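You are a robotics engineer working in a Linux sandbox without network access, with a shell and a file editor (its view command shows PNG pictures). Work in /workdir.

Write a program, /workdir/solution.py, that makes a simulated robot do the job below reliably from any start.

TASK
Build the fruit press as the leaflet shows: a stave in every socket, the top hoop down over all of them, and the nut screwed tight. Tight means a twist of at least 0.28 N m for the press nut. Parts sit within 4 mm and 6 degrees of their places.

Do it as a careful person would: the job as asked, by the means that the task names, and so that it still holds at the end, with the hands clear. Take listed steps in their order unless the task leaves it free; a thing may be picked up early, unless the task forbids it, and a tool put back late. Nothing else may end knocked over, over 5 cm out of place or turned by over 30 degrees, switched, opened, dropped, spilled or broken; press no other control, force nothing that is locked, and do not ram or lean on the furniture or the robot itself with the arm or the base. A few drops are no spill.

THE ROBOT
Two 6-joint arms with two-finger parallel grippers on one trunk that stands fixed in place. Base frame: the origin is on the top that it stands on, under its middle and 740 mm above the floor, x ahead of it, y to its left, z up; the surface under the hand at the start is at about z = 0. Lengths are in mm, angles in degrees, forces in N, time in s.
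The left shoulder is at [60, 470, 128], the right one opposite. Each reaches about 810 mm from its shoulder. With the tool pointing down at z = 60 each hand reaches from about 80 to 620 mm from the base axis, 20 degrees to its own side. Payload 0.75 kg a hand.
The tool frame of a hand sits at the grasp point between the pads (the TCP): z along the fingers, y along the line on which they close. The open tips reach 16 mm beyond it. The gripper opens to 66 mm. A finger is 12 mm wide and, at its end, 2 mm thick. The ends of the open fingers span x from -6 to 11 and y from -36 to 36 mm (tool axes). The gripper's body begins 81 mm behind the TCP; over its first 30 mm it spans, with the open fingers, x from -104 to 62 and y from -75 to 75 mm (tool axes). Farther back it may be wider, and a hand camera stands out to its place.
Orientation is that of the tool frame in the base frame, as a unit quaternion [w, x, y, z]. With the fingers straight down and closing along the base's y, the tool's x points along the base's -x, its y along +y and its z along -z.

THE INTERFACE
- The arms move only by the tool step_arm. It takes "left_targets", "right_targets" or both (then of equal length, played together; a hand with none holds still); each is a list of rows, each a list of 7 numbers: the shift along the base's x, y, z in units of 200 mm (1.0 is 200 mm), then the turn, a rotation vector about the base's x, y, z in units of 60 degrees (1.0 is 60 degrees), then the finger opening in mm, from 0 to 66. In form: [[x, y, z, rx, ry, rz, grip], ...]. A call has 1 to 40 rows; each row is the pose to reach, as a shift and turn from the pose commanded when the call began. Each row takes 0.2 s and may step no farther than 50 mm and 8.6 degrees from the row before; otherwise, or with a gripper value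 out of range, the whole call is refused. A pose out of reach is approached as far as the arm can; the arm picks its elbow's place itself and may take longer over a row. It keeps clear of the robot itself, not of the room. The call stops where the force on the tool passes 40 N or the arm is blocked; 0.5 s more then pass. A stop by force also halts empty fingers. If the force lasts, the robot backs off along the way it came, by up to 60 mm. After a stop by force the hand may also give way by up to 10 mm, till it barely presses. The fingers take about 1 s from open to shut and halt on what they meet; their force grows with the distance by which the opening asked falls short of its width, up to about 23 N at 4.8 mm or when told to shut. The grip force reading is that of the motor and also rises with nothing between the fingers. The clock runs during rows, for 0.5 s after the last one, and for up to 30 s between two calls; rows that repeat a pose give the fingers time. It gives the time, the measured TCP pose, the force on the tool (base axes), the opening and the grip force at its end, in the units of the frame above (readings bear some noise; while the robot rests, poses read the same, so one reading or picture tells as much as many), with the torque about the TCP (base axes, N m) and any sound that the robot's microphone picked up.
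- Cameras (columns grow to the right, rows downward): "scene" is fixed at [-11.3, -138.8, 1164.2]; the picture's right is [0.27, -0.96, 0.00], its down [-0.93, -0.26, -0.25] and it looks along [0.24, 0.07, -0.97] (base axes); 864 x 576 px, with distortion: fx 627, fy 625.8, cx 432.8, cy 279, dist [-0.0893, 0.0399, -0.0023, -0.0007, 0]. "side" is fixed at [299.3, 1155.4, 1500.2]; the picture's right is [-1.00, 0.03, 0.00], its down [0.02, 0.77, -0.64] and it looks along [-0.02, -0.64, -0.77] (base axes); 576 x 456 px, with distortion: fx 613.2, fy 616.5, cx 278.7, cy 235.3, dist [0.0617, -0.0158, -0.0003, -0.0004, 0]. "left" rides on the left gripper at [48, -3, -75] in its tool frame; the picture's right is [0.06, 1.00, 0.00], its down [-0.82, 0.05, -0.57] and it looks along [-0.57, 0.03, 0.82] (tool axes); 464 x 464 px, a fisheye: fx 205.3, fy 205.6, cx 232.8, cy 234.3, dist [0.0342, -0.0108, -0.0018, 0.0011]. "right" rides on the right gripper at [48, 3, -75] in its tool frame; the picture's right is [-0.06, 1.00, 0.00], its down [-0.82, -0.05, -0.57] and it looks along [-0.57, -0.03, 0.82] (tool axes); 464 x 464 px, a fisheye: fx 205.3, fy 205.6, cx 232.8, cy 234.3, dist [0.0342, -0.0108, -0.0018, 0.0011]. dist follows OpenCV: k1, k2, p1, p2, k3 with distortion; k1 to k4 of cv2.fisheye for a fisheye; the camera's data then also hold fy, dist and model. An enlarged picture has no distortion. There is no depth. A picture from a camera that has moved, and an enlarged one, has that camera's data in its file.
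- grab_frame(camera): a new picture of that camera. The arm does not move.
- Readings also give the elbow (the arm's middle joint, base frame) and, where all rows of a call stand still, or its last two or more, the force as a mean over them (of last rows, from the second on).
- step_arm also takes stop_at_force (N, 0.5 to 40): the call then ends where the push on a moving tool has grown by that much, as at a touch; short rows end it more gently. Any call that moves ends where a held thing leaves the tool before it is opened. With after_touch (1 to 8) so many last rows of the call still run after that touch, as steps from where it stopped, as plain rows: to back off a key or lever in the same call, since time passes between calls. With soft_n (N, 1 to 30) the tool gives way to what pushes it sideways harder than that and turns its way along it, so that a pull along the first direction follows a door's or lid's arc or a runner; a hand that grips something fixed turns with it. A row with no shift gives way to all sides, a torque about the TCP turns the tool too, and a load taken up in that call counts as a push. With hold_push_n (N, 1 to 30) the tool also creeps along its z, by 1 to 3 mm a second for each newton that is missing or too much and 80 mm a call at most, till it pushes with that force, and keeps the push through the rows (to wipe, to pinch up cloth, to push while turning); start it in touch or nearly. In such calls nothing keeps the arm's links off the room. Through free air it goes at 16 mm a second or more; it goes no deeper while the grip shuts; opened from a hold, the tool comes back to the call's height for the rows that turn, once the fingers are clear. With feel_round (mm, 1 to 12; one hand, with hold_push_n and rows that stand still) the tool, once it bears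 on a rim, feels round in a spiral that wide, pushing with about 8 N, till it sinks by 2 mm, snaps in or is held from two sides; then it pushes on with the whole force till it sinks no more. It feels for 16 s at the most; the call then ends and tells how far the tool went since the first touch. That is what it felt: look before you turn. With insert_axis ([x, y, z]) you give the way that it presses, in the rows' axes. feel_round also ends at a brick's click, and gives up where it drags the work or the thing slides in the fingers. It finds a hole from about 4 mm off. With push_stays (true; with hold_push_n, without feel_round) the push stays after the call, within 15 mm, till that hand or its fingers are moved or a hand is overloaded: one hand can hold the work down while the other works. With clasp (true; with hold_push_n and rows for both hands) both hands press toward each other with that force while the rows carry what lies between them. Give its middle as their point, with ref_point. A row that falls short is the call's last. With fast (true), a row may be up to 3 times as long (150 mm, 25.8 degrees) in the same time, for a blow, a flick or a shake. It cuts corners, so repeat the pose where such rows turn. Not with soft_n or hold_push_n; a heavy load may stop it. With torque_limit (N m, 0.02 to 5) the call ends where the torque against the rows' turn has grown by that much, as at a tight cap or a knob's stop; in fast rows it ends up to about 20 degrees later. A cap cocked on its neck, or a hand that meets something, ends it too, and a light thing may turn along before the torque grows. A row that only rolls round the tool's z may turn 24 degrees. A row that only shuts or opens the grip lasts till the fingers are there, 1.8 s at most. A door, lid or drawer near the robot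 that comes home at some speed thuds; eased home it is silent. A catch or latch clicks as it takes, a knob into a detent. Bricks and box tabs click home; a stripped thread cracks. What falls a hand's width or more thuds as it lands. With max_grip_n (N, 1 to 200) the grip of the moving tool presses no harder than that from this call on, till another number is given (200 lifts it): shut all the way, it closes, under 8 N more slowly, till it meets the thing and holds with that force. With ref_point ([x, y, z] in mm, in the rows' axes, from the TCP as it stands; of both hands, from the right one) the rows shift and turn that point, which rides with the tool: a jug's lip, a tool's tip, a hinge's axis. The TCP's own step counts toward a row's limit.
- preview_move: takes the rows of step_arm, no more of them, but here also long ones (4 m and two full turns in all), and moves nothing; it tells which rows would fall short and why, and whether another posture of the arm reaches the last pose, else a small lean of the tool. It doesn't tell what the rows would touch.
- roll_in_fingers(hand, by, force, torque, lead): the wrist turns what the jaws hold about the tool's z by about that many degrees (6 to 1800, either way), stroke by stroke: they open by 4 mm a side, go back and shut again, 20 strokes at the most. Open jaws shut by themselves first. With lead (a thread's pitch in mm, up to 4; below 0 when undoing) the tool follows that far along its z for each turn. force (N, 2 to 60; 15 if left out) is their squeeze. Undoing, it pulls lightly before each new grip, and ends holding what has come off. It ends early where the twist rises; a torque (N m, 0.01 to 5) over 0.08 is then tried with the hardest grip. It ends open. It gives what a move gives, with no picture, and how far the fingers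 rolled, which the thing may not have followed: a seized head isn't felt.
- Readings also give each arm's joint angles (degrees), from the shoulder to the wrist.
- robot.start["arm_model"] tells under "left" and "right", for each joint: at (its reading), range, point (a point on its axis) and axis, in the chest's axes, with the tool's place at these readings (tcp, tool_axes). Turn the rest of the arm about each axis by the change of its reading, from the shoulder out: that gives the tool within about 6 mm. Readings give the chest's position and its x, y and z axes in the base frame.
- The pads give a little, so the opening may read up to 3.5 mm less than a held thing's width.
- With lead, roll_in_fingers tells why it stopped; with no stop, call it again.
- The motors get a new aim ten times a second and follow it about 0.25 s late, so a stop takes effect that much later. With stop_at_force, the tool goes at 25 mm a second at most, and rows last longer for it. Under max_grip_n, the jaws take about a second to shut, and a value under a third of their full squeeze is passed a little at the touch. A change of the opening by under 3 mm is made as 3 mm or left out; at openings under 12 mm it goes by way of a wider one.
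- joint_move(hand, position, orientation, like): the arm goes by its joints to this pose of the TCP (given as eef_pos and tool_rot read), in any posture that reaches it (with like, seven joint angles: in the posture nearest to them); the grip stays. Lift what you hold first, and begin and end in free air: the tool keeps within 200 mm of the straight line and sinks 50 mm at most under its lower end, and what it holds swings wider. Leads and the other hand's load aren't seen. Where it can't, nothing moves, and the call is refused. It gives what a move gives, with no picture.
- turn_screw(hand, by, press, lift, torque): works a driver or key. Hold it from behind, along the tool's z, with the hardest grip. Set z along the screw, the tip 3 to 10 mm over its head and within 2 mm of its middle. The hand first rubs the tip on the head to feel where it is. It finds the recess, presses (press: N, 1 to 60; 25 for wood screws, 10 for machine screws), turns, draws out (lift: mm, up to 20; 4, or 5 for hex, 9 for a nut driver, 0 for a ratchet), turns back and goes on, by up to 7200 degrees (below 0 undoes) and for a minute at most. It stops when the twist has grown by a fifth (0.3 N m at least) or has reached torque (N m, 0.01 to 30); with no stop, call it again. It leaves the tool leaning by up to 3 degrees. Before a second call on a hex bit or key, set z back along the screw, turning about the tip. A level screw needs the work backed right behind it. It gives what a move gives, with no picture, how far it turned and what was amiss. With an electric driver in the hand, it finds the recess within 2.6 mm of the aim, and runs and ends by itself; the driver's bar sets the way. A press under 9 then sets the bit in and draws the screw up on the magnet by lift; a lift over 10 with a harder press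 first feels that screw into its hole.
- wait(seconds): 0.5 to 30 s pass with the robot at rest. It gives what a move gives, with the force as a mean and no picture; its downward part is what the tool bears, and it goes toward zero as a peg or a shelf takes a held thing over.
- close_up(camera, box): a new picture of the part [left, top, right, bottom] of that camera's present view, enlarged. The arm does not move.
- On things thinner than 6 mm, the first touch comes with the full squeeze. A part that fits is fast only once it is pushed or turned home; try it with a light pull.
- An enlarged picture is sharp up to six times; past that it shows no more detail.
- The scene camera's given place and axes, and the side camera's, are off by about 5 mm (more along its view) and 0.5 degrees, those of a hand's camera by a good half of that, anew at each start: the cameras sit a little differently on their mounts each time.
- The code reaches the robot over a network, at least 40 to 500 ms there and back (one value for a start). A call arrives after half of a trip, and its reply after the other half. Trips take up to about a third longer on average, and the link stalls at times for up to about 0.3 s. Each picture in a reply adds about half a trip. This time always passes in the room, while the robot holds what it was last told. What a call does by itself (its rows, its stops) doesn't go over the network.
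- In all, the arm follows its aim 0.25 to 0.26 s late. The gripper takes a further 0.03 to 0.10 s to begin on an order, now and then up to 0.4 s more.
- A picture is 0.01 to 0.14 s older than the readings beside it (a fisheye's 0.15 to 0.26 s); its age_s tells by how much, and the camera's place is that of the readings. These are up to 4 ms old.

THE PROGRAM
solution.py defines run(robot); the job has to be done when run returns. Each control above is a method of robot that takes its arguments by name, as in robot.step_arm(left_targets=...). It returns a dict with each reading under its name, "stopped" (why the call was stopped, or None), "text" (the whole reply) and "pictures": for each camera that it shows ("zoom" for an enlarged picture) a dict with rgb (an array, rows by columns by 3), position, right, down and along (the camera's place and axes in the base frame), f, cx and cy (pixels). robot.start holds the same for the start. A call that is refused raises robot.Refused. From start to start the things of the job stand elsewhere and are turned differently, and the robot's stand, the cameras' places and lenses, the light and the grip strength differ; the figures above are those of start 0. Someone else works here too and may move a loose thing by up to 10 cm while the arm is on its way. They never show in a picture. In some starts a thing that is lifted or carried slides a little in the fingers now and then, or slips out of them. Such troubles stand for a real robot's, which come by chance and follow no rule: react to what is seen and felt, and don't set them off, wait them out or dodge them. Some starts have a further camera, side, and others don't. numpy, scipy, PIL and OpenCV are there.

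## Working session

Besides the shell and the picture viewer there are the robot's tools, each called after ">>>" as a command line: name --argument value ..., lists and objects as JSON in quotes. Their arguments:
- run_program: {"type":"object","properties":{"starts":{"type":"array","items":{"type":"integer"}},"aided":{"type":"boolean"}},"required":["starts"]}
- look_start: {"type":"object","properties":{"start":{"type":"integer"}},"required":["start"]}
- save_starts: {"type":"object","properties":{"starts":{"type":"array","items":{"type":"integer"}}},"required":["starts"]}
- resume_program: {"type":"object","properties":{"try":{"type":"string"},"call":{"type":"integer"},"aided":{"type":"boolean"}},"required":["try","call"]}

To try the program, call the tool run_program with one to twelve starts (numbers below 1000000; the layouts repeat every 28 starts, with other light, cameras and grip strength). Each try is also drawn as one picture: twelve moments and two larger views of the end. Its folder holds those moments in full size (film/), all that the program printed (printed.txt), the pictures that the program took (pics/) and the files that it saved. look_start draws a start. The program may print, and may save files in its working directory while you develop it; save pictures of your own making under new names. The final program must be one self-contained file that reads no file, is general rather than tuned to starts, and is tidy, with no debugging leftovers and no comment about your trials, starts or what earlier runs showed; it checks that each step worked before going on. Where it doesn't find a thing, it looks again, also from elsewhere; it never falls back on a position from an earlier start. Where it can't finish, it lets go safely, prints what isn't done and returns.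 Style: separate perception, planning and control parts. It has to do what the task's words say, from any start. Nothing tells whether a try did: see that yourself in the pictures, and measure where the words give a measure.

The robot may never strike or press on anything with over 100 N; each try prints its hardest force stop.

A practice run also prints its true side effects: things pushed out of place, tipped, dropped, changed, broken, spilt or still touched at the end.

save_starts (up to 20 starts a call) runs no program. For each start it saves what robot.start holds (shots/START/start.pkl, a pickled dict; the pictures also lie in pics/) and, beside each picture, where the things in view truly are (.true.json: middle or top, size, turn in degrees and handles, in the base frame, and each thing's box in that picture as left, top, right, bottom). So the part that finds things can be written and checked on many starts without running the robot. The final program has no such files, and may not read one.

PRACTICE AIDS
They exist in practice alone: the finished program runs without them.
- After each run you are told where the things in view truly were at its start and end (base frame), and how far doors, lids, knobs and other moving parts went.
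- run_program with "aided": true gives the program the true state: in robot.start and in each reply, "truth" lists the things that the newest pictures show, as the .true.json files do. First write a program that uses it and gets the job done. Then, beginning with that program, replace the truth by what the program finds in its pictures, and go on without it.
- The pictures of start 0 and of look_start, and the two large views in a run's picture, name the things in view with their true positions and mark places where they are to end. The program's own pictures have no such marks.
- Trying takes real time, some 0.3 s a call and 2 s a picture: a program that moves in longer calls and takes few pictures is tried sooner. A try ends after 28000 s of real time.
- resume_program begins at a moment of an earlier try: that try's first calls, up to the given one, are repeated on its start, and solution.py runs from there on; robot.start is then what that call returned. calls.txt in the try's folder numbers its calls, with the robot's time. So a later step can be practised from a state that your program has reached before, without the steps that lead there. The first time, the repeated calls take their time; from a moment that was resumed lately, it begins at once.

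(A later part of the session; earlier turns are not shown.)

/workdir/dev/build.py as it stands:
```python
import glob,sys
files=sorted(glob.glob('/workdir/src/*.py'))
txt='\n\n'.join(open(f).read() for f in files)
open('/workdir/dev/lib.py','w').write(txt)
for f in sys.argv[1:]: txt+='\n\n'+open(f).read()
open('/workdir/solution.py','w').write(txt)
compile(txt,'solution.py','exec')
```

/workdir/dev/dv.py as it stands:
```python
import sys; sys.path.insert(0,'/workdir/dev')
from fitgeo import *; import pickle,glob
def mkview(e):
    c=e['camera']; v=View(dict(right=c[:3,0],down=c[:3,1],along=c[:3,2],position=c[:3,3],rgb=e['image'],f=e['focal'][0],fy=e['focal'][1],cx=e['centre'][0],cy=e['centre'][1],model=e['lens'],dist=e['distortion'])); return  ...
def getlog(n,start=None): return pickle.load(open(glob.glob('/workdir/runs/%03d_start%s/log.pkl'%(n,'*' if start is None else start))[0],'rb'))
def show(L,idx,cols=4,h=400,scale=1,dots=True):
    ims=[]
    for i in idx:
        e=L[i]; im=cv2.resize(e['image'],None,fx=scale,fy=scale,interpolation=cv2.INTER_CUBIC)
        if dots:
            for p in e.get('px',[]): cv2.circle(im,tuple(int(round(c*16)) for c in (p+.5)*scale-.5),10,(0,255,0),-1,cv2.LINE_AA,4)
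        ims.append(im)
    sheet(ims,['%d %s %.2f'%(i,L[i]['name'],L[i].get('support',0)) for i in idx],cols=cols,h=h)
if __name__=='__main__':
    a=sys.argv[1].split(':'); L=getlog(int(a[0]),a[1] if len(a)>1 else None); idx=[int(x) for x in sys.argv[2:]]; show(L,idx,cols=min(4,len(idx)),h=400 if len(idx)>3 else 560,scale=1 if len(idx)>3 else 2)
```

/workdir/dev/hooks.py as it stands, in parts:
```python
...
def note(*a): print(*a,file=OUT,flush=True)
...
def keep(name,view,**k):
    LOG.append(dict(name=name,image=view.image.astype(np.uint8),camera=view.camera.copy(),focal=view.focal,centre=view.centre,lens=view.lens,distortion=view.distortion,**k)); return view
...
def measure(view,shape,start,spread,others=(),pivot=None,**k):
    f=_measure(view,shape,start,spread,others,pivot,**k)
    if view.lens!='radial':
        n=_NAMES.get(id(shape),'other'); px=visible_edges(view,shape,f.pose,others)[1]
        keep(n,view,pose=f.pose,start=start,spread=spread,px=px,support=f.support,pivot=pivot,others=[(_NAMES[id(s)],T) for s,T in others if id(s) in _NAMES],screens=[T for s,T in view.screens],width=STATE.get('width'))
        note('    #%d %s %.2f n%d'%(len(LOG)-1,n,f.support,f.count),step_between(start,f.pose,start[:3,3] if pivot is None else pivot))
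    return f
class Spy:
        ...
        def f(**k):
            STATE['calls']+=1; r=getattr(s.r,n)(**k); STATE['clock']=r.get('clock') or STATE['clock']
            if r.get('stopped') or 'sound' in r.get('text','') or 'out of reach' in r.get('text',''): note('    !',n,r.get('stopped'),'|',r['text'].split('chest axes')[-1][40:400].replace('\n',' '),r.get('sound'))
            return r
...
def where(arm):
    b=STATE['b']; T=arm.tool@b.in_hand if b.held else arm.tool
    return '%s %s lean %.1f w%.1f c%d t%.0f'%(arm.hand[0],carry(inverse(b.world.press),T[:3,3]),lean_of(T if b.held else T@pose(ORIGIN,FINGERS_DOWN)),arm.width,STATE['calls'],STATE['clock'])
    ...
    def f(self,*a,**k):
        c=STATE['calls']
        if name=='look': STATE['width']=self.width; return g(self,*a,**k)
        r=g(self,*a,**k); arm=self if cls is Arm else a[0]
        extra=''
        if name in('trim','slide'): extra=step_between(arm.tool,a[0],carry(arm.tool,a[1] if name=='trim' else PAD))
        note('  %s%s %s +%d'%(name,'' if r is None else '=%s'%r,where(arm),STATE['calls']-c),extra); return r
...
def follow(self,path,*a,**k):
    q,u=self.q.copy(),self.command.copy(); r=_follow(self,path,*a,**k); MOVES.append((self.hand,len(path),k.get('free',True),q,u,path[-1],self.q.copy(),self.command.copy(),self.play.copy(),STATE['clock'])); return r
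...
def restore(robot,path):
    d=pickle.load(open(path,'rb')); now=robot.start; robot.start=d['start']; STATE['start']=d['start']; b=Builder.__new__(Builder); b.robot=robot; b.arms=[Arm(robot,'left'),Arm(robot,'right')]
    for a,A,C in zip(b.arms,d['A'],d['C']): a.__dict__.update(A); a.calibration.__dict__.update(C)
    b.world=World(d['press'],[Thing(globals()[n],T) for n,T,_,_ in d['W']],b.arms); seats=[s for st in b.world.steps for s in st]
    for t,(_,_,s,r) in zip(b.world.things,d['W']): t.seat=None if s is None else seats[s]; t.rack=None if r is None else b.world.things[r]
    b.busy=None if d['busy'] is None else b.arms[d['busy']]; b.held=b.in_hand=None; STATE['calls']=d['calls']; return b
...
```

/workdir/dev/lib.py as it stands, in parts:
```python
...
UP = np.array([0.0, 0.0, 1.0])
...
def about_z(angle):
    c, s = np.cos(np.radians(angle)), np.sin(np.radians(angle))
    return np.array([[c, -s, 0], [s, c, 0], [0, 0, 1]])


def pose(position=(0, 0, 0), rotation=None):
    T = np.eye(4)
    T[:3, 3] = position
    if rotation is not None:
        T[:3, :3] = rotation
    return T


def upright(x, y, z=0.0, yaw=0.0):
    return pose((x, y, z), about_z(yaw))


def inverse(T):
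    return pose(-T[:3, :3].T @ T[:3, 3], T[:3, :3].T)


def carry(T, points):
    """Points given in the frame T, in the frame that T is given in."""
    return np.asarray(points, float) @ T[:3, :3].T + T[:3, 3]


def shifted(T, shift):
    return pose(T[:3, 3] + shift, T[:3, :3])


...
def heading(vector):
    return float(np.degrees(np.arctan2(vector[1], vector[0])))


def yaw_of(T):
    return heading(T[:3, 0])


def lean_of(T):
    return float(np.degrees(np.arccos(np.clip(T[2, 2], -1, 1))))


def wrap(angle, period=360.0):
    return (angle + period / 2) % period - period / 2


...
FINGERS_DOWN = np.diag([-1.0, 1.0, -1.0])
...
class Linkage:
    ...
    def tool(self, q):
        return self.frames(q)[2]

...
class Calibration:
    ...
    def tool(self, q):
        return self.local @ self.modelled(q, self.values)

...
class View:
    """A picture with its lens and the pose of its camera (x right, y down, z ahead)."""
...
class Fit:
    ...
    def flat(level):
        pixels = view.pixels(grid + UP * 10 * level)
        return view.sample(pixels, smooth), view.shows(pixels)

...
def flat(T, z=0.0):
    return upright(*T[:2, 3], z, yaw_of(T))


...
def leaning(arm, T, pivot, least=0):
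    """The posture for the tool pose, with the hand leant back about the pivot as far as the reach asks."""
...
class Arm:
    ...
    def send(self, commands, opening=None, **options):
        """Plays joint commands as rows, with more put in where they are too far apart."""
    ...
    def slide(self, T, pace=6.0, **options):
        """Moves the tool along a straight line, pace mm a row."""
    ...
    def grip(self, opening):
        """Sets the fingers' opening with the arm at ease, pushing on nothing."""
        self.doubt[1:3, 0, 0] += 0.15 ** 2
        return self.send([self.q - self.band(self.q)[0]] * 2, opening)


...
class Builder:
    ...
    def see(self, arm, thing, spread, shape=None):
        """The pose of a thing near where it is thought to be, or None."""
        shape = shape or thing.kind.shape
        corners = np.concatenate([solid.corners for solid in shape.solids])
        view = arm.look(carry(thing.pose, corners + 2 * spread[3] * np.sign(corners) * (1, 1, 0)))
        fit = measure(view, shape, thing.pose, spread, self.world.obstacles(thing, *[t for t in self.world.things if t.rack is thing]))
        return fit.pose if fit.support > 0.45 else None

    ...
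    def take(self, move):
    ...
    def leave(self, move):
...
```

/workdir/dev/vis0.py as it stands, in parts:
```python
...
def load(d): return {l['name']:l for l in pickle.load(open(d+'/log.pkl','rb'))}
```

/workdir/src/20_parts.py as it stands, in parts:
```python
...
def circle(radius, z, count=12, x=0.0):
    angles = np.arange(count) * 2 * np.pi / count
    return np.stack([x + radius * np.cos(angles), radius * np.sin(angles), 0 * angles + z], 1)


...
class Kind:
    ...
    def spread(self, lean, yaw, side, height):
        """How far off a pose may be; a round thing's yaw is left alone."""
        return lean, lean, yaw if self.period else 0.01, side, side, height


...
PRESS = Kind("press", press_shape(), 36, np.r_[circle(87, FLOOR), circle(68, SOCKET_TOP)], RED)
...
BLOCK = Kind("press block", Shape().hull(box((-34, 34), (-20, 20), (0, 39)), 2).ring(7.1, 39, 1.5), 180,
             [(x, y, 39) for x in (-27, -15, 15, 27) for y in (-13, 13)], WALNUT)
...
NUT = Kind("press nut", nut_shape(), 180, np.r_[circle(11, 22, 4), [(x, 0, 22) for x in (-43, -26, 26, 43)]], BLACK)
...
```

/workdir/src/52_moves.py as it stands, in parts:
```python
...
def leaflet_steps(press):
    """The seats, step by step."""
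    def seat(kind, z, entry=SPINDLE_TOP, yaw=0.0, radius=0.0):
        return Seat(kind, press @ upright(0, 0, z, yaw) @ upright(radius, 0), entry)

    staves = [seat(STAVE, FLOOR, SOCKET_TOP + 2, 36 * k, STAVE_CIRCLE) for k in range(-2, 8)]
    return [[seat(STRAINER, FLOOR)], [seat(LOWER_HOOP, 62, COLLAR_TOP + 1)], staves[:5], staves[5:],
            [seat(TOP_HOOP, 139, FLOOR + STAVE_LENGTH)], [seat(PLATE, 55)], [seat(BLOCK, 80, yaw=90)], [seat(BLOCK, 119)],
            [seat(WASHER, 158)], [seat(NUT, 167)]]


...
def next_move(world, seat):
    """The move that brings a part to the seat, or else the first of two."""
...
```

```bash
cd /workdir; ls runs/012_start0 runs/012_start0/film; tail -75 runs/012_start0/log.txt; sed -n '425,452p' runs/012_start0/calls.txt | cut -c1-200
```

```text
runs/012_start0:
calls.txt
film
film.png
log.pkl
log.txt
moves.pkl
pics
printed.txt
solution.py
state_104.pkl
state_125.pkl
state_144.pkl
state_169.pkl
state_188.pkl
state_213.pkl
state_23.pkl
state_231.pkl
state_261.pkl
state_285.pkl
state_306.pkl
state_327.pkl
state_356.pkl
state_380.pkl
state_406.pkl
state_432.pkl
state_46.pkl
state_76.pkl

runs/012_start0/film:
00_0s.png
01_47s.png
02_72s.png
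03_112s.png
04_169s.png
05_221s.png
06_319s.png
07_404s.png
08_564s.png
09_782s.png
10_868s.png
11_977s.png
  travel l [ 48.8   2.  217.4] lean 3.7 w39.2 c365 t800 +1 
    #113 BLOCK 0.83 n141 [ 0.2  0.1  0.1  0.  -0.   0. ]
    #114 FEET 0.90 n243 [ 0.1 -0.1 -0.  -3.5  0.5 -1.2]
  slide=True l [  1.1  -1.5 209.5] lean 0.4 w39.2 c368 t805 +1 [ 0.1  0.4  0.  -0.9  1.4 -1.5]
  slide=True l [ -0.2   0.2 199.6] lean 0.7 w39.2 c369 t807 +1 [-0.   0.1 -0.1 -0.1  0.5 -1.7]
  trim=True l [ -0.6   1.  198.3] lean 0.5 w39.2 c375 t815 +6 [-0.1 -0.2  0.   0.3 -0.3 -0.4]
  enter=True l [  1.6  -0.4 178.7] lean 1.1 w39.2 c376 t817 +8 
  slide=True l [  0.4   0.2 114.3] lean 0.6 w39.2 c377 t820 +1 [ 0.6  0.1  0.1 -0.4 -0.5 -4.3]
  grip=True l [  1.1  -1.1 114. ] lean 1.0 w48.3 c378 t822 +1 
  slide=True l [  1.   -2.6 186.1] lean 11.6 w48.3 c379 t824 +1 [ 0.5  0.4  0.3 -0.2  0.6 -5.1]
    #115 BLOCK 0.83 n118 [-0.1 -0.2  0.6  0.9  1.2  0.6]
CHECKPOINT call 380
MOVE press block right tilt 30 cost 6.8 drop 0  from [ 461.  -166.8    0. ] to [  0.   0. 119.] (0.2s)
  travel l [-12.6 439.2 328.6] lean 1.7 w66.1 c381 t832 +1 
  travel r [ 149.7 -192.8   95.3] lean 29.9 w65.8 c382 t837 +2 
    #116 BLOCK 0.95 n186 [-0.6  0.2 -0.   4.3  0.7  1.2]
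  slide=True r [ 151.7 -191.4   65.9] lean 30.5 w65.8 c384 t840 +1 [-0.4  0.3  0.1  0.6 -1.  -1.7]
  slide=True r [ 153.5 -192.7   44.2] lean 30.5 w65.8 c385 t842 +1 [-0.4  0.3  0.4 -1.2  0.3 -0. ]
    #117 BLOCK 0.91 n178 [-0.  -0.1 -0.   0.7 -0.3  1.1]
  trim=True r [ 153.3 -192.7   43.5] lean 30.3 w65.8 c386 t842 +0 [-0.3  0.1  0.3 -0.2  0.  -1.3]
  grip=True r [ 153.5 -193.5   42.5] lean 30.2 w39.5 c387 t845 +1 
  slide=True r [ 152.9 -192.3   27.6] lean 0.7 w39.5 c388 t848 +1 [ 0.2 -0.7  0.5  1.3  0.9  3.4]
    #118 BLOCK 0.86 n145 [ 0.3 -0.  -0.  -0.1  0.9  0.8]
  travel r [  0.3 -51.6 216.6] lean 0.4 w39.5 c390 t856 +1 
    #119 BLOCK 0.96 n162 [ 0.  -0.   0.  -0.1  0.   0. ]
    #120 FEET 0.90 n163 [ 0.1 -0.1  0.  -0.7 -0.6 -2. ]
  slide=True r [ -0.6   0.1 207. ] lean 0.2 w39.5 c393 t860 +1 [-0.1 -0.1 -0.3  0.5 -0.   1. ]
  slide=True r [  0.4   0.  199.1] lean 0.7 w39.5 c394 t862 +1 [-0.   0.2 -0.3 -0.4 -0.6 -1.1]
  trim=False r [ -0.2  -0.4 193.7] lean 0.2 w39.5 c401 t872 +7 [ 0.6  0.  -0.   0.  -0.2  4.3]
  enter=True r [  0.5   2.3 178.7] lean 1.3 w39.5 c402 t874 +9 
  slide=True r [  0.5   1.3 121.3] lean 0.4 w39.5 c403 t877 +1 [-0.4 -0.  -0.  -0.5 -1.1 -3.8]
  grip=True r [  1.2   1.9 122.1] lean 0.6 w48.6 c404 t878 +1 
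  slide=True r [ -1.9   1.3 191.8] lean 30.2 w48.6 c405 t881 +1 [-0.   0.1  0.2 -0.1 -0.4 -3. ]
    #121 BLOCK 0.96 n119 [-0.4  0.1 -0.5 -0.3  1.1 -0.4]
CHECKPOINT call 406
MOVE washer left tilt 10 cost 2.4 drop 6  from [ 74.5 187.9   0. ] to [  0.   0. 158.] (0.5s)
  travel r [   0.5 -501.1  329.5] lean 1.9 w66.1 c407 t890 +1 
  travel l [-236.5  162.6   67.1] lean 10.0 w61.9 c408 t895 +2 
    #122 WASHER 0.98 n160 [-0.2  0.  -0.   1.8  0.2  4. ]
  slide=True l [-236.6  161.3   41.3] lean 10.0 w61.9 c410 t898 +1 [-0.  -0.2 -0.2  1.2  1.5 -1.4]
  slide=True l [-234.1  162.9   19.6] lean 10.1 w61.9 c411 t900 +1 [ 0.  -0.1 -0.2 -1.3 -0.1  0.4]
    #123 WASHER 0.98 n158 [-0.1  0.  -0.   0.2 -0.4  0.8]
  trim=True l [-234.9  163.2   17.5] lean 9.9 w61.9 c413 t902 +1 [-0.1 -0.1 -0.2 -0.4 -0.8  0.4]
  grip=True l [-235.   163.1   17.5] lean 9.9 w37.1 c414 t904 +1 
  slide=True l [-235.8  164.4   32. ] lean 0.3 w37.1 c415 t906 +1 [-0.1 -0.1  0.1  0.7 -0.7 -0. ]
    #124 WASHER 1.00 n135 [0.  0.2 0.  0.  0.5 0.3]
  travel l [-43.3 -24.6 215.8] lean 0.2 w37.1 c417 t912 +1 
    #125 WASHER 0.99 n134 [ 0.  0.  0. -0.  0.  0.]
    #126 FEET 0.86 n243 [ 0.2 -0.4  0.4  1.1  0.3 -4.4]
  slide=True l [ -0.9  -0.7 208.6] lean 0.2 w37.1 c420 t917 +1 [ 0.2  0.   0.3  0.9  0.7 -0.6]
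  slide=True l [ -0.2  -0.3 198.4] lean 0.9 w37.1 c421 t918 +1 [ 0.1  0.2  0.  -0.1  1.  -0.5]
  trim=True l [ -0.4   0.8 200. ] lean 1.0 w37.1 c427 t927 +6 [ 0.3  0.1  0.1  0.1 -0.2 -2.1]
  enter=True l [  0.3   0.7 180.1] lean 1.6 w37.1 c428 t929 +8 
  slide=True l [  0.2   0.2 165.4] lean 0.2 w37.1 c429 t931 +1 [ 0.2  0.   0.1 -0.2 -0.2 -1.4]
  grip=True l [  0.5  -0.  165.1] lean 0.4 w46.2 c430 t932 +1 
  slide=True l [  1.2  -1.6 205.8] lean 10.6 w46.2 c431 t935 +1 [ 0.3  0.1 -0.  -0.2  0.7  0.5]
    #127 WASHER 0.97 n72 [ 0.1  0.4 -0.   0.7  0.3  0.5]
CHECKPOINT call 432
MOVE press nut left tilt 10 cost 2.6 drop 0  from [380.9 357.1   0. ] to [  0.   0. 167.] (0.1s)
  travel l [ 71.2 334.   74.6] lean 10.2 w60.2 c433 t944 +1 
    #128 NUT 0.92 n260 [-0.  -0.2  0.3  1.3  5.   3.7]
  slide=True l [ 71.9 337.9  46.5] lean 10.0 w60.2 c435 t946 +1 [ 0.1  0.   0.  -0.   0.4 -0.1]
  slide=True l [ 72.4 337.5  26.8] lean 10.1 w60.2 c436 t948 +1 [ 0.2  0.1  0.1 -0.5  0.8 -0.4]
    #129 NUT 0.89 n239 [-0.  -0.1  0.   0.4  0.4  0.5]
  trim=True l [ 71.9 338.1  24. ] lean 9.7 w60.2 c438 t950 +1 [ 0.1 -0.3 -0.2  0.5  0.6  0.4]
  grip=True l [ 71.7 338.   24. ] lean 9.7 w31.5 c439 t952 +1 
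  slide=True l [ 71.3 337.3  32.6] lean 0.2 w31.5 c440 t954 +1 [ 0.  -0.1 -0.1 -0.6  0.5 -0.7]
    #130 NUT 0.94 n221 [ 0.1  0.  -0.1  0.2 -0.   0.5]
  travel l [ -0.  -49.2 216.7] lean 5.5 w31.5 c442 t962 +1 
    #131 NUT 0.91 n212 [ 0.   0.1 -0.  -0.   0.   0. ]
    #132 FEET 0.89 n233 [ 0.3  0.4 -0.5 -0.2 -0.  -4.8]
  slide=True l [ -1.3   0.2 208.9] lean 0.1 w31.5 c445 t967 +1 [ 0.1 -0.1 -0.1  1.3 -0.3 -0.9]
  slide=True l [ -0.1   1.1 198.2] lean 0.8 w31.5 c446 t969 +1 [ 0.   0.1 -0.3 -0.2 -0.4 -0.2]
  trim=True l [ -0.    0.9 198.2] lean 1.1 w31.5 c450 t975 +4 [ 0.4 -0.   0.1 -0.3 -0.2 -0.2]
  enter=True l [  0.2  -0.1 185.8] lean 0.5 w31.5 c451 t977 +6 
425 924.0 s step_arm
426 925.4 s step_arm
427 926.7 s step_arm
428 929.0 s step_arm
429 930.9 s step_arm
430 932.3 s step_arm
431 934.7 s step_arm
432 935.2 s close_up
433 943.5 s step_arm
434 944.0 s close_up
435 946.2 s step_arm
436 948.2 s step_arm
437 948.6 s close_up
438 950.5 s step_arm
439 951.9 s step_arm
440 954.5 s step_arm
441 955.0 s close_up
442 961.9 s step_arm
443 962.4 s close_up
444 963.3 s grab_frame
445 967.3 s step_arm
446 969.1 s step_arm
447 970.4 s step_arm
448 971.8 s step_arm
449 973.2 s step_arm
450 974.6 s step_arm
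451 976.7 s step_arm
```

View /workdir/start0/pics/000_scene.png

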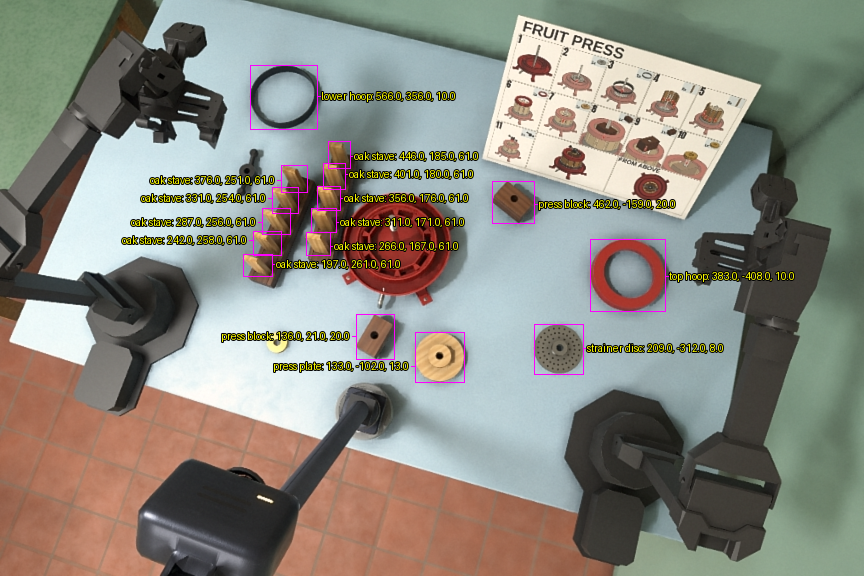

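```bash
cd /workdir; sed -i 's/seat(TOP_HOOP, 139,/seat(TOP_HOOP, 134.5,/' src/52_moves.py
cat > dev/e_nut.py <<'EOF'
def experiment(robot):
    b=restore(robot,'/workdir/runs/012_start0/state_432.pkl'); STATE['b']=b
    seat=b.world.steps[-1][0]
    move=next_move(b.world,seat); b.take(move); b.leave(move)
    arm=move.arm; nut=move.thing; press=b.world.press
    nut.pose=arm.tool@b.in_hand
    arm.grip(42); b.held=None
    arm.slide(shifted(arm.tool,UP*28),6)
    AX=np.array([0,0,6.0])
    def look(first=False):
        yaws=(0,) if first else (0,12,25,45,70,-12)
        view=arm.look(carry(nut.pose,np.r_[circle(56,10),circle(56,24)]))
        best=max((measure(view,NUT.shape,nut.pose@upright(0,0,0,-y),(2,2,6,2,2,2),[(PRESS.shape,press)]) for y in yaws[:1 if first else 3]),key=lambda f:f.support)
        T=best.pose; note('NUT',carry(inverse(press),T[:3,3]),'lean %.1f yaw %.1f sup %.2f'%(lean_of(T),yaw_of(T),best.support))
        nut.pose=flat(T,T[2,3])
    def posture(z,roll):
        c=np.r_[nut.pose[:2,3],z]
        R=about_z(heading(c-arm.linkage.shoulder))@FINGERS_DOWN
        q,lean=leaning(arm,pose(c-R@AX,R),c); q[5]=roll; return q
    def tq(): return float(arm.torque@arm.reading[:3,2])
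    look(True)
    tight=False
    for stroke in range(30):
        z=nut.pose[2,3]
        q=posture(z+40,0); across=heading(arm.calibration.tool(q)[:3,1])
        wing=wrap(across-yaw_of(nut.pose)-70+40,180)-40
        start=wrap(across-yaw_of(nut.pose)-70+35,180)-35
        note('STROKE',stroke,'z %.1f start %.0f'%(z,start))
        arm.follow([posture(z+40,start)]); 
        arm.follow([posture(z+h,start) for h in (33,26,19,13)])
        note('  low',where(arm),'off',arm.tool[:2,3]-nut.pose[:2,3],'tq %.2f'%tq())
        end=110
        slow=z<170.5
        q0=arm.q.copy(); n=int((end-start)/(6 if slow else 22))+1
        path=[np.r_[arm.command[:5],r] for r in np.linspace(start,end,n+1)[1:]]
        ok=arm.send(path,torque_limit=0.15)
        note('  turned',ok,arm.stopped,'roll %.1f'%arm.q[5],'tq %.2f'%tq(),'F',arm.reply['left_contact_force'],where(arm))
        if not ok:
            note(arm.reply['text'][-400:])
            for i in range(40):
                arm.send([np.r_[arm.command[:5],arm.command[5]+1.5]]*2)
                note('   step cmd %.1f roll %.2f tq %.2f'%(arm.command[5],arm.q[5],tq()),arm.reply['left_contact_force'],arm.torque,arm.reply.get('sound'))
                if abs(tq())>0.45: tight=True; break
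        turned=arm.q[5]
        arm.send([np.r_[arm.command[:5],arm.q[5]-12]])
        across=heading(arm.tool[:3,1])
        nut.pose=upright(*nut.pose[:3,3],across-12-38)
        arm.follow([posture(z+h,arm.q[5]) for h in (19,26,33,40)])
        look()
        if tight: break
    note('TIGHT call',STATE['calls'])
    keep('scene',View(robot.close_up(camera='scene',box=[320,180,470,280])['pictures']['zoom']))
    keep('hand',arm.look())
    for t in b.world.things:
        if t.kind is BLOCK and t.pose[2,3]>100: b.see(arm,t,BLOCK.spread(1,6,2,2))
    z=nut.pose[2,3]; r=arm.q[5]
    arm.follow([posture(z+h,r) for h in (33,26,19,13)])
    for i in range(45):
        arm.send([np.r_[arm.command[:5],arm.command[5]+2.5]]*2)
        note('   over cmd %.1f roll %.2f tq %.2f'%(arm.command[5],arm.q[5],tq()),arm.reply['left_contact_force'],arm.torque,arm.reply.get('sound'))
        if abs(tq())>2.0 or arm.stopped: break
    arm.send([np.r_[arm.command[:5],arm.q[5]-20]])
    arm.follow([posture(z+h,arm.q[5]) for h in (19,26,33,40)])
    keep('hand',arm.look())
EOF
python3 dev/build.py dev/hooks.py dev/e_nut.py
```

```text
(no output)
```

>>> resume_program --try "012_start0" --call 432

```text
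start 0: the program ran to its end; ended at 1260 s after 149 calls; force stops 0; side effects: none; picture: runs/013_start0/film.png
truly, at the start (base frame, mm): strainer disc middle [209.0, -312.0, 8.0], turned 72.0 degrees; lower hoop middle [566.0, 356.0, 10.0], turned -77.0 degrees; top hoop middle [383.0, -408.0, 10.0], turned 129.0 degrees; oak stave middle [266.0, 167.0, 61.0], turned 6.0 degrees; oak stave middle [311.0, 171.0, 61.0], turned 6.0 degrees; oak stave middle [356.0, 176.0, 61.0], turned 6.0 degrees; oak stave middle [401.0, 180.0, 61.0], turned 6.0 degrees; oak stave middle [446.0, 185.0, 61.0], turned 6.0 degrees; oak stave middle [197.0, 261.0, 61.0], turned -3.0 degrees; oak stave middle [242.0, 258.0, 61.0], turned -3.0 degrees; oak stave middle [287.0, 256.0, 61.0], turned -3.0 degrees; oak stave middle [331.0, 254.0, 61.0], turned -3.0 degrees; oak stave middle [376.0, 251.0, 61.0], turned -3.0 degrees; press plate middle [133.0, -102.0, 13.0], turned 142.0 degrees; press block middle [136.0, 21.0, 20.0], turned -13.0 degrees; press block middle [462.0, -159.0, 20.0], turned -115.0 degrees
truly, at the end (base frame, mm): strainer disc middle [310.0, 31.0, 48.0], turned 99.0 degrees; lower hoop middle [310.0, 30.0, 72.0], turned -125.0 degrees; top hoop middle [310.0, 30.0, 144.0], turned 158.0 degrees; oak stave middle [328.0, -25.0, 95.0], turned -72.0 degrees; oak stave middle [357.0, -4.0, 95.0], turned -36.0 degrees; oak stave middle [368.0, 30.0, 95.0], turned 0.0 degrees; oak stave middle [357.0, 64.0, 95.0], turned 36.0 degrees; oak stave middle [292.0, -26.0, 95.0], turned 72.0 degrees; oak stave middle [328.0, 85.0, 95.0], turned 72.0 degrees; oak stave middle [264.0, -4.0, 95.0], turned 36.0 degrees; oak stave middle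 [252.0, 30.0, 95.0], turned 0.0 degrees; oak stave middle [263.0, 64.0, 95.0], turned -36.0 degrees; oak stave middle [293.0, 85.0, 95.0], turned 108.0 degrees; press plate middle [310.0, 31.0, 68.0], turned 174.0 degrees; press block middle [310.0, 30.0, 99.0], turned -91.0 degrees; press block middle [309.0, 31.0, 138.0], turned 179.0 degrees
```

```bash
cd /workdir; cat runs/013_start0/printed.txt; grep -v '^    #' runs/013_start0/log.txt | cut -c1-190 | tail -n +12
```

```text
  enter=False l [  0.5  -0.6 191.3] lean 0.6 w31.5 c449 t973 +4 
  slide=True l [  0.3   0.1 202.3] lean 0.7 w31.5 c450 t975 +1 [ 0.1  0.1 -0.1  0.2 -0.7  1.1]
  slide=True l [ -0.5 -49.6 217.2] lean 5.6 w31.5 c451 t978 +1 [-0.4 -0.1 -0.   0.7 -0.3  0.8]
  slide=True l [ -1.1  -0.  208.6] lean 0.3 w31.5 c454 t983 +1 [-0.3 -0.1 -0.1  1.1  0.1 -0.6]
  slide=True l [ -0.1   1.3 199.1] lean 0.8 w31.5 c455 t985 +1 [ 0.1  0.1 -0.2 -0.2 -0.6 -1.2]
  trim=False l [  0.1  -0.5 193.9] lean 1.0 w31.5 c462 t994 +7 [ 0.4 -0.3 -0.3 -0.4  1.2  4. ]
  enter=False l [  0.6  -1.4 192.4] lean 1.0 w31.5 c463 t997 +9 
  slide=True l [  0.1  -1.  203.7] lean 0.7 w31.5 c464 t998 +1 [-0.3 -0.1  0.2  0.5 -0.4  0.7]
  slide=True l [ -0.4 -50.2 218.2] lean 5.6 w31.5 c465 t1002 +1 [ 0.   0.   0.1  0.4  0.2 -0.2]
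  slide=True l [ -0.4   1.1 206.8] lean 0.1 w31.5 c468 t1007 +1 [ 0.  -0.1 -0.3  0.4 -1.1  1.2]
  slide=True l [ -0.8   0.3 197. ] lean 0.3 w31.5 c469 t1008 +1 [-0.3 -0.1 -0.2  0.5  0.4  0.9]
  trim=True l [ -0.    0.4 196.2] lean 0.5 w31.5 c471 t1011 +2 [-0.3  0.1  0.1 -0.3  0.3  1.7]
  enter=True l [ -0.8  -0.4 182. ] lean 1.2 w31.5 c472 t1013 +4 
  grip=True l [ -1.    0.  180.5] lean 1.5 w41.6 c473 t1015 +1 
  slide=True l [ -0.6   0.1 233.3] lean 12.3 w41.6 c474 t1017 +1 [ 0.2  0.1 -0.   0.4 -0.5 -1.5]
NUT [ -1.1  -0.4 179.6] lean 0.2 yaw -2.4 sup 0.92
STROKE 0 z 179.6 start -37
  low l [ -1.1  -0.2 200. ] lean 0.1 w41.6 c477 t1022 off [-0.   0.2] tq -0.04
  turned True None roll 108.9 tq -0.13 F [9.4, -19.1, 4.7] l [ -2.8  -0.6 200.6] lean 0.3 w41.6 c478 t1025
NUT [ -0.2  -0.9 179.3] lean 0.2 yaw -111.0 sup 0.88
STROKE 1 z 179.3 start -109
  low l [ -1.2  -1.2 198.5] lean 0.2 w41.6 c483 t1038 off [-1.  -0.3] tq 0.02
  turned True None roll 109.0 tq -0.03 F [-1.2, 2.4, -7.8] l [ -3.1  -1.1 199.7] lean 0.3 w41.6 c484 t1041
NUT [ -0.1  -1.1 178.6] lean 0.2 yaw -110.8 sup 0.88
STROKE 2 z 178.6 start -109
  low l [ -0.4  -1.9 199.1] lean 0.3 w41.6 c489 t1054 off [-0.2 -0.9] tq 0.04
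  turned True None roll 109.0 tq -0.08 F [8.0, -15.7, 2.7] l [ -3.1  -2.2 199.2] lean 0.4 w42.0 c490 t1057
NUT [ -0.2  -1.1 177.7] lean 0.1 yaw -111.8 sup 0.89
STROKE 3 z 177.7 start -108
  low l [ -1.  -1. 197.] lean 0.3 w41.6 c495 t1070 off [-0.8  0.1] tq 0.03
  turned True None roll 109.1 tq -0.08 F [1.3, -4.1, -3.6] l [ -3.4  -1.6 199.7] lean 0.5 w41.6 c496 t1073
NUT [ -0.1  -1.1 176.7] lean 0.1 yaw -110.1 sup 0.86
STROKE 4 z 176.7 start -110
  low l [ -0.4  -2.  198. ] lean 0.2 w41.6 c501 t1086 off [-0.3 -0.9] tq 0.06
  turned True None roll 109.1 tq -0.03 F [10.0, -20.4, 6.5] l [ -3.1  -2.7 198.7] lean 0.5 w42.0 c502 t1089
NUT [  0.1  -1.  175.7] lean 0.2 yaw -111.9 sup 0.89
STROKE 5 z 175.7 start -108
  low l [  1.3  -2.7 195.8] lean 0.7 w41.6 c507 t1101 off [ 1.2 -1.7] tq 0.04
  turned True None roll 109.1 tq -0.06 F [-4.4, 5.4, -9.3] l [ -2.6  -2.8 198.2] lean 0.9 w41.6 c508 t1104
NUT [  0.   -0.9 175. ] lean 0.2 yaw -114.7 sup 0.89
STROKE 6 z 175.0 start -105
  low l [ -0.5  -0.2 195.1] lean 0.2 w41.6 c513 t1117 off [-0.6  0.7] tq -0.04
  turned True None roll 109.0 tq -0.08 F [10.5, -22.4, 6.4] l [ -3.3  -1.6 196.7] lean 0.5 w41.6 c514 t1120
NUT [ -0.1  -1.1 174. ] lean 0.2 yaw -110.0 sup 0.86
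STROKE 7 z 174.0 start -110
  low l [ -0.3  -2.9 194.7] lean 0.7 w41.6 c519 t1132 off [-0.2 -1.8] tq -0.01
  turned True None roll 108.9 tq -0.05 F [4.3, -9.0, -0.5] l [ -2.9  -2.7 195.3] lean 0.7 w42.0 c520 t1135
NUT [  0.   -0.9 173. ] lean 0.3 yaw -113.2 sup 0.88
STROKE 8 z 173.0 start -106
  low l [  0.1  -2.9 192.5] lean 0.2 w41.6 c525 t1148 off [ 0. -2.] tq -0.02
  turned True None roll 108.9 tq -0.04 F [9.5, -22.3, 7.8] l [ -3.4  -2.2 194.4] lean 0.5 w41.6 c526 t1151
NUT [ -0.1  -0.9 172.2] lean 0.2 yaw -110.3 sup 0.88
STROKE 9 z 172.2 start -109
  low l [  0.5  -1.8 193.6] lean 0.4 w41.6 c531 t1164 off [ 0.6 -0.9] tq 0.03
  turned True None roll 109.1 tq -0.08 F [0.8, -4.4, -3.3] l [ -3.1  -1.1 194.7] lean 0.5 w41.6 c532 t1167
NUT [ -0.1  -0.9 171.2] lean 0.2 yaw -110.9 sup 0.89
STROKE 10 z 171.2 start -109
  low l [  0.6  -2.2 193. ] lean 0.5 w41.6 c537 t1180 off [ 0.6 -1.2] tq -0.03
  turned True None roll 109.5 tq -0.04 F [6.4, -14.0, 2.8] l [ -3.1  -2.3 192.8] lean 0.6 w41.6 c538 t1182
NUT [ -0.1  -1.  170.5] lean 0.1 yaw -111.8 sup 0.87
STROKE 11 z 170.5 start -108
  low l [ -0.5  -2.1 192.5] lean 0.4 w41.6 c543 t1195 off [-0.5 -1.2] tq 0.02
  turned True None roll 109.0 tq -0.08 F [8.9, -19.1, 5.5] l [ -3.5  -2.7 192.5] lean 0.7 w42.0 c544 t1198
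NUT [ -0.   -0.8 169.6] lean 0.2 yaw -111.6 sup 0.87
STROKE 12 z 169.6 start -108
  low l [  0.   -2.2 191.4] lean 0.7 w41.6 c549 t1211 off [ 0.1 -1.4] tq 0.04
    ! step_arm stopped in row 22 (left hand): the torque grew by the amount asked; the commanded pose is now the measured one | 0, 0.0, 1.0]] stopped in row 22 (left hand): the torque grew b
  turned False stopped in row 22 (left hand): the torque grew by the amount asked; the commanded pose is now the measured one roll 12.0 tq 0.05 F [2.7, -4.3, 2.2] l [ -1.1  -2.3 195. ] lean 
66.1
right_grasp_force: 0.0
right_joint angles: [-0.2, -19.8, 0.0, 91.1, 0.0, 108.3, -0.2]
right_elbow: [15.0, -469.9, 430.0]
left joints allow a turn about the tool's z of: [160.0, -180.0]
chest position: [-0.1, -0.0, 128.1]
chest axes: [[1.0, 0.0, 0.0], [0.0, 1.0, 0.0], [0.0, 0.0, 1.0]]
stopped in row 22 (left hand): the torque grew by the amount asked; the commanded pose is now the measured one
   step cmd 13.5 roll 12.80 tq -0.12 [6.1, -10.9, 6.7] [0.3 0.3 0.1] None
   step cmd 15.0 roll 13.61 tq -0.29 [3.8, -8.2, 5.9] [0.4 0.2 0.3] None
   step cmd 16.5 roll 14.79 tq -0.42 [2.9, -8.5, 6.1] [0.4 0.2 0.4] None
   step cmd 18.0 roll 16.30 tq -0.43 [3.9, -8.8, 5.9] [0.4 0.1 0.4] None
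   step cmd 19.5 roll 17.48 tq -0.49 [3.6, -8.8, 6.7] [0.4 0.1 0.5] None
NUT [  0.2  -0.2 169.2] lean 0.3 yaw -15.7 sup 0.86
TIGHT call 558
   over cmd 8.0 roll 7.78 tq -0.05 [13.4, -23.0, 6.4] [0.4 0.3 0.1] None
   over cmd 10.5 roll 9.91 tq -0.07 [8.1, -15.7, 0.6] [0.1 0.1 0.1] None
   over cmd 13.0 roll 12.39 tq -0.16 [2.4, -6.8, -4.3] [-0.1 -0.1  0.2] None
   over cmd 15.5 roll 13.48 tq -0.48 [3.7, -11.5, -3.8] [0.3 0.1 0.5] None
   over cmd 18.0 roll 15.52 tq -0.58 [4.2, -11.7, -4.3] [0.3 0.  0.6] None
   over cmd 20.5 roll 17.69 tq -0.75 [4.0, -12.6, -2.7] [ 0.3 -0.   0.8] None
   over cmd 23.0 roll 19.82 tq -0.86 [3.2, -13.1, -3.5] [ 0.  -0.1  0.9] None
   over cmd 25.5 roll 21.59 tq -1.04 [4.0, -12.2, -2.3] [ 0.1 -0.2  1.1] None
   over cmd 28.0 roll 23.49 tq -1.18 [10.4, -25.3, 7.7] [0.5 0.6 1.2] None
   over cmd 30.5 roll 25.30 tq -1.34 [-9.7, 11.6, -17.9] [-0.5 -0.1  1.3] None
   over cmd 33.0 roll 27.99 tq -1.39 [-9.8, 11.8, -16.6] [-0.4 -0.4  1.4] None
   over cmd 35.5 roll 29.35 tq -1.52 [-4.2, 0.5, -10.0] [-0.3  0.1  1.5] None
   over cmd 38.0 roll 31.29 tq -1.73 [-5.2, 2.8, -11.4] [-0.4 -0.2  1.7] None
   over cmd 40.5 roll 33.15 tq -1.88 [-5.9, 2.0, -11.5] [-0.4 -0.1  1.9] None
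   over cmd 43.0 roll 34.99 tq -2.00 [-5.1, 0.9, -9.6] [-0.3 -0.2  2. ] None
    ! step_arm stopped in row 2 (left hand): the arm was blocked (hand on something outside); the commanded pose is now the measured one | 0, 0.0, 1.0]] stops so far: 1 stopped in row 2 (lef
   over cmd 35.3 roll 35.31 tq -0.33 [3.7, -7.6, 4.6] [0.3 0.2 0.3] None
```

```bash
cd /workdir
grep '^    #' runs/013_start0/log.txt | tail -6; grep '^    #' runs/013_start0/log.txt | head -12; OMP_NUM_THREADS=1 python3 - <<'EOF'
import sys; sys.path.insert(0,'dev')
from dv import *
L=getlog(13); n=len(L); print(n,[e['name'] for e in L[-6:]])
show(L,[n-6,n-4,n-3,n-2,n-1,10],cols=3,h=420)
M=pickle.load(open('runs/013_start0/moves.pkl','rb'))
np.set_printoptions(precision=2,suppress=True,linewidth=200)
for m in M[-6:]: print(m[1],m[9],'err',m[6]-m[5],'q-u',m[6]-m[7])
EOF
```

```text
    #44 NUT 0.56 n137 [-0.1 -0.1  4.2  0.   0.1 -0.8]
    #45 NUT 0.53 n132 [-0.1 -0.1  6.7 -0.   0.  -1. ]
    #46 NUT 0.86 n177 [ 0.2 -0.2 10.2  0.2  0.7 -0.5]
    #47 NUT 0.54 n128 [ 0.2 -0.3  8.6  0.2  0.7 -0.4]
    #48 NUT 0.51 n125 [ 0.1 -0.2  2.5  0.1  0.7 -0.3]
    #51 BLOCK 0.96 n128 [ 0.2 -0.4 -1.7 -0.3  1.2  1.8]
    #0 NUT 0.93 n263 [-0.1 -0.2  0.3  1.2  5.1  3.7]
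    #1 NUT 0.90 n240 [-0.  -0.1  0.   0.6  0.1  0.4]
    #2 NUT 0.94 n222 [ 0.1 -0.  -0.2  0.4 -0.   1.1]
    #3 NUT 0.90 n212 [ 0.   0.1  0.   0.   0.  -0. ]
    #4 FEET 0.90 n233 [ 0.3  0.4 -0.4 -0.3  0.1 -5.2]
    #5 NUT 0.89 n211 [ 0.1  0.6 -0.1 -0.1 -0.   0.1]
    #6 FEET 0.91 n240 [-0.2  0.2  1.5  0.1  0.2 -0.6]
    #7 NUT 0.91 n215 [ 0.3  2.1 -0.6 -0.1 -0.   0.2]
    #8 FEET 0.91 n245 [-0.1  0.1  0.2 -0.2 -0.1 -0.5]
    #9 NUT 0.92 n252 [-1.  -0.3 -1.9 -0.3 -0.  -2.4]
    #10 NUT 0.88 n213 [ 0.2  0.1  6.4  0.9 -0.5 -0.3]
    #11 NUT 0.58 n158 [ 0.1  0.2  2.2  0.9 -0.6 -0.2]
53 ['NUT', 'NUT', 'scene', 'hand', 'BLOCK', 'hand']
4 1201.7 err [-0.07 -0.22  0.28  0.04 -0.42 -0.21] q-u [-0.22  0.01  1.17  0.03 -0.55  0.3 ]
1 1209.0 err [ 0.04  0.4   0.59  0.15  0.17 -0.03] q-u [-0.15  0.51  0.54  0.15 -0.17  0.25]
4 1211.3 err [-0.14 -0.19 -0.2   0.18 -0.24 -0.54] q-u [-0.04  2.78 -0.    0.19  0.52 -0.26]
4 1228.1 err [ 0.14  0.05  0.57 -0.27 -0.17 -0.33] q-u [-0.05  0.36  1.67 -0.15 -0.42  0.18]
4 1233.6 err [ 0.12  0.2   0.21 -0.13 -0.1  -0.06] q-u [ 0.13  3.06  0.41 -0.19  0.46  0.18]
4 1259.0 err [ 0.03 -0.03  0.66 -0.31 -0.33 -0.63] q-u [-0.06  0.32  2.03 -0.42 -0.69  1.18]
```

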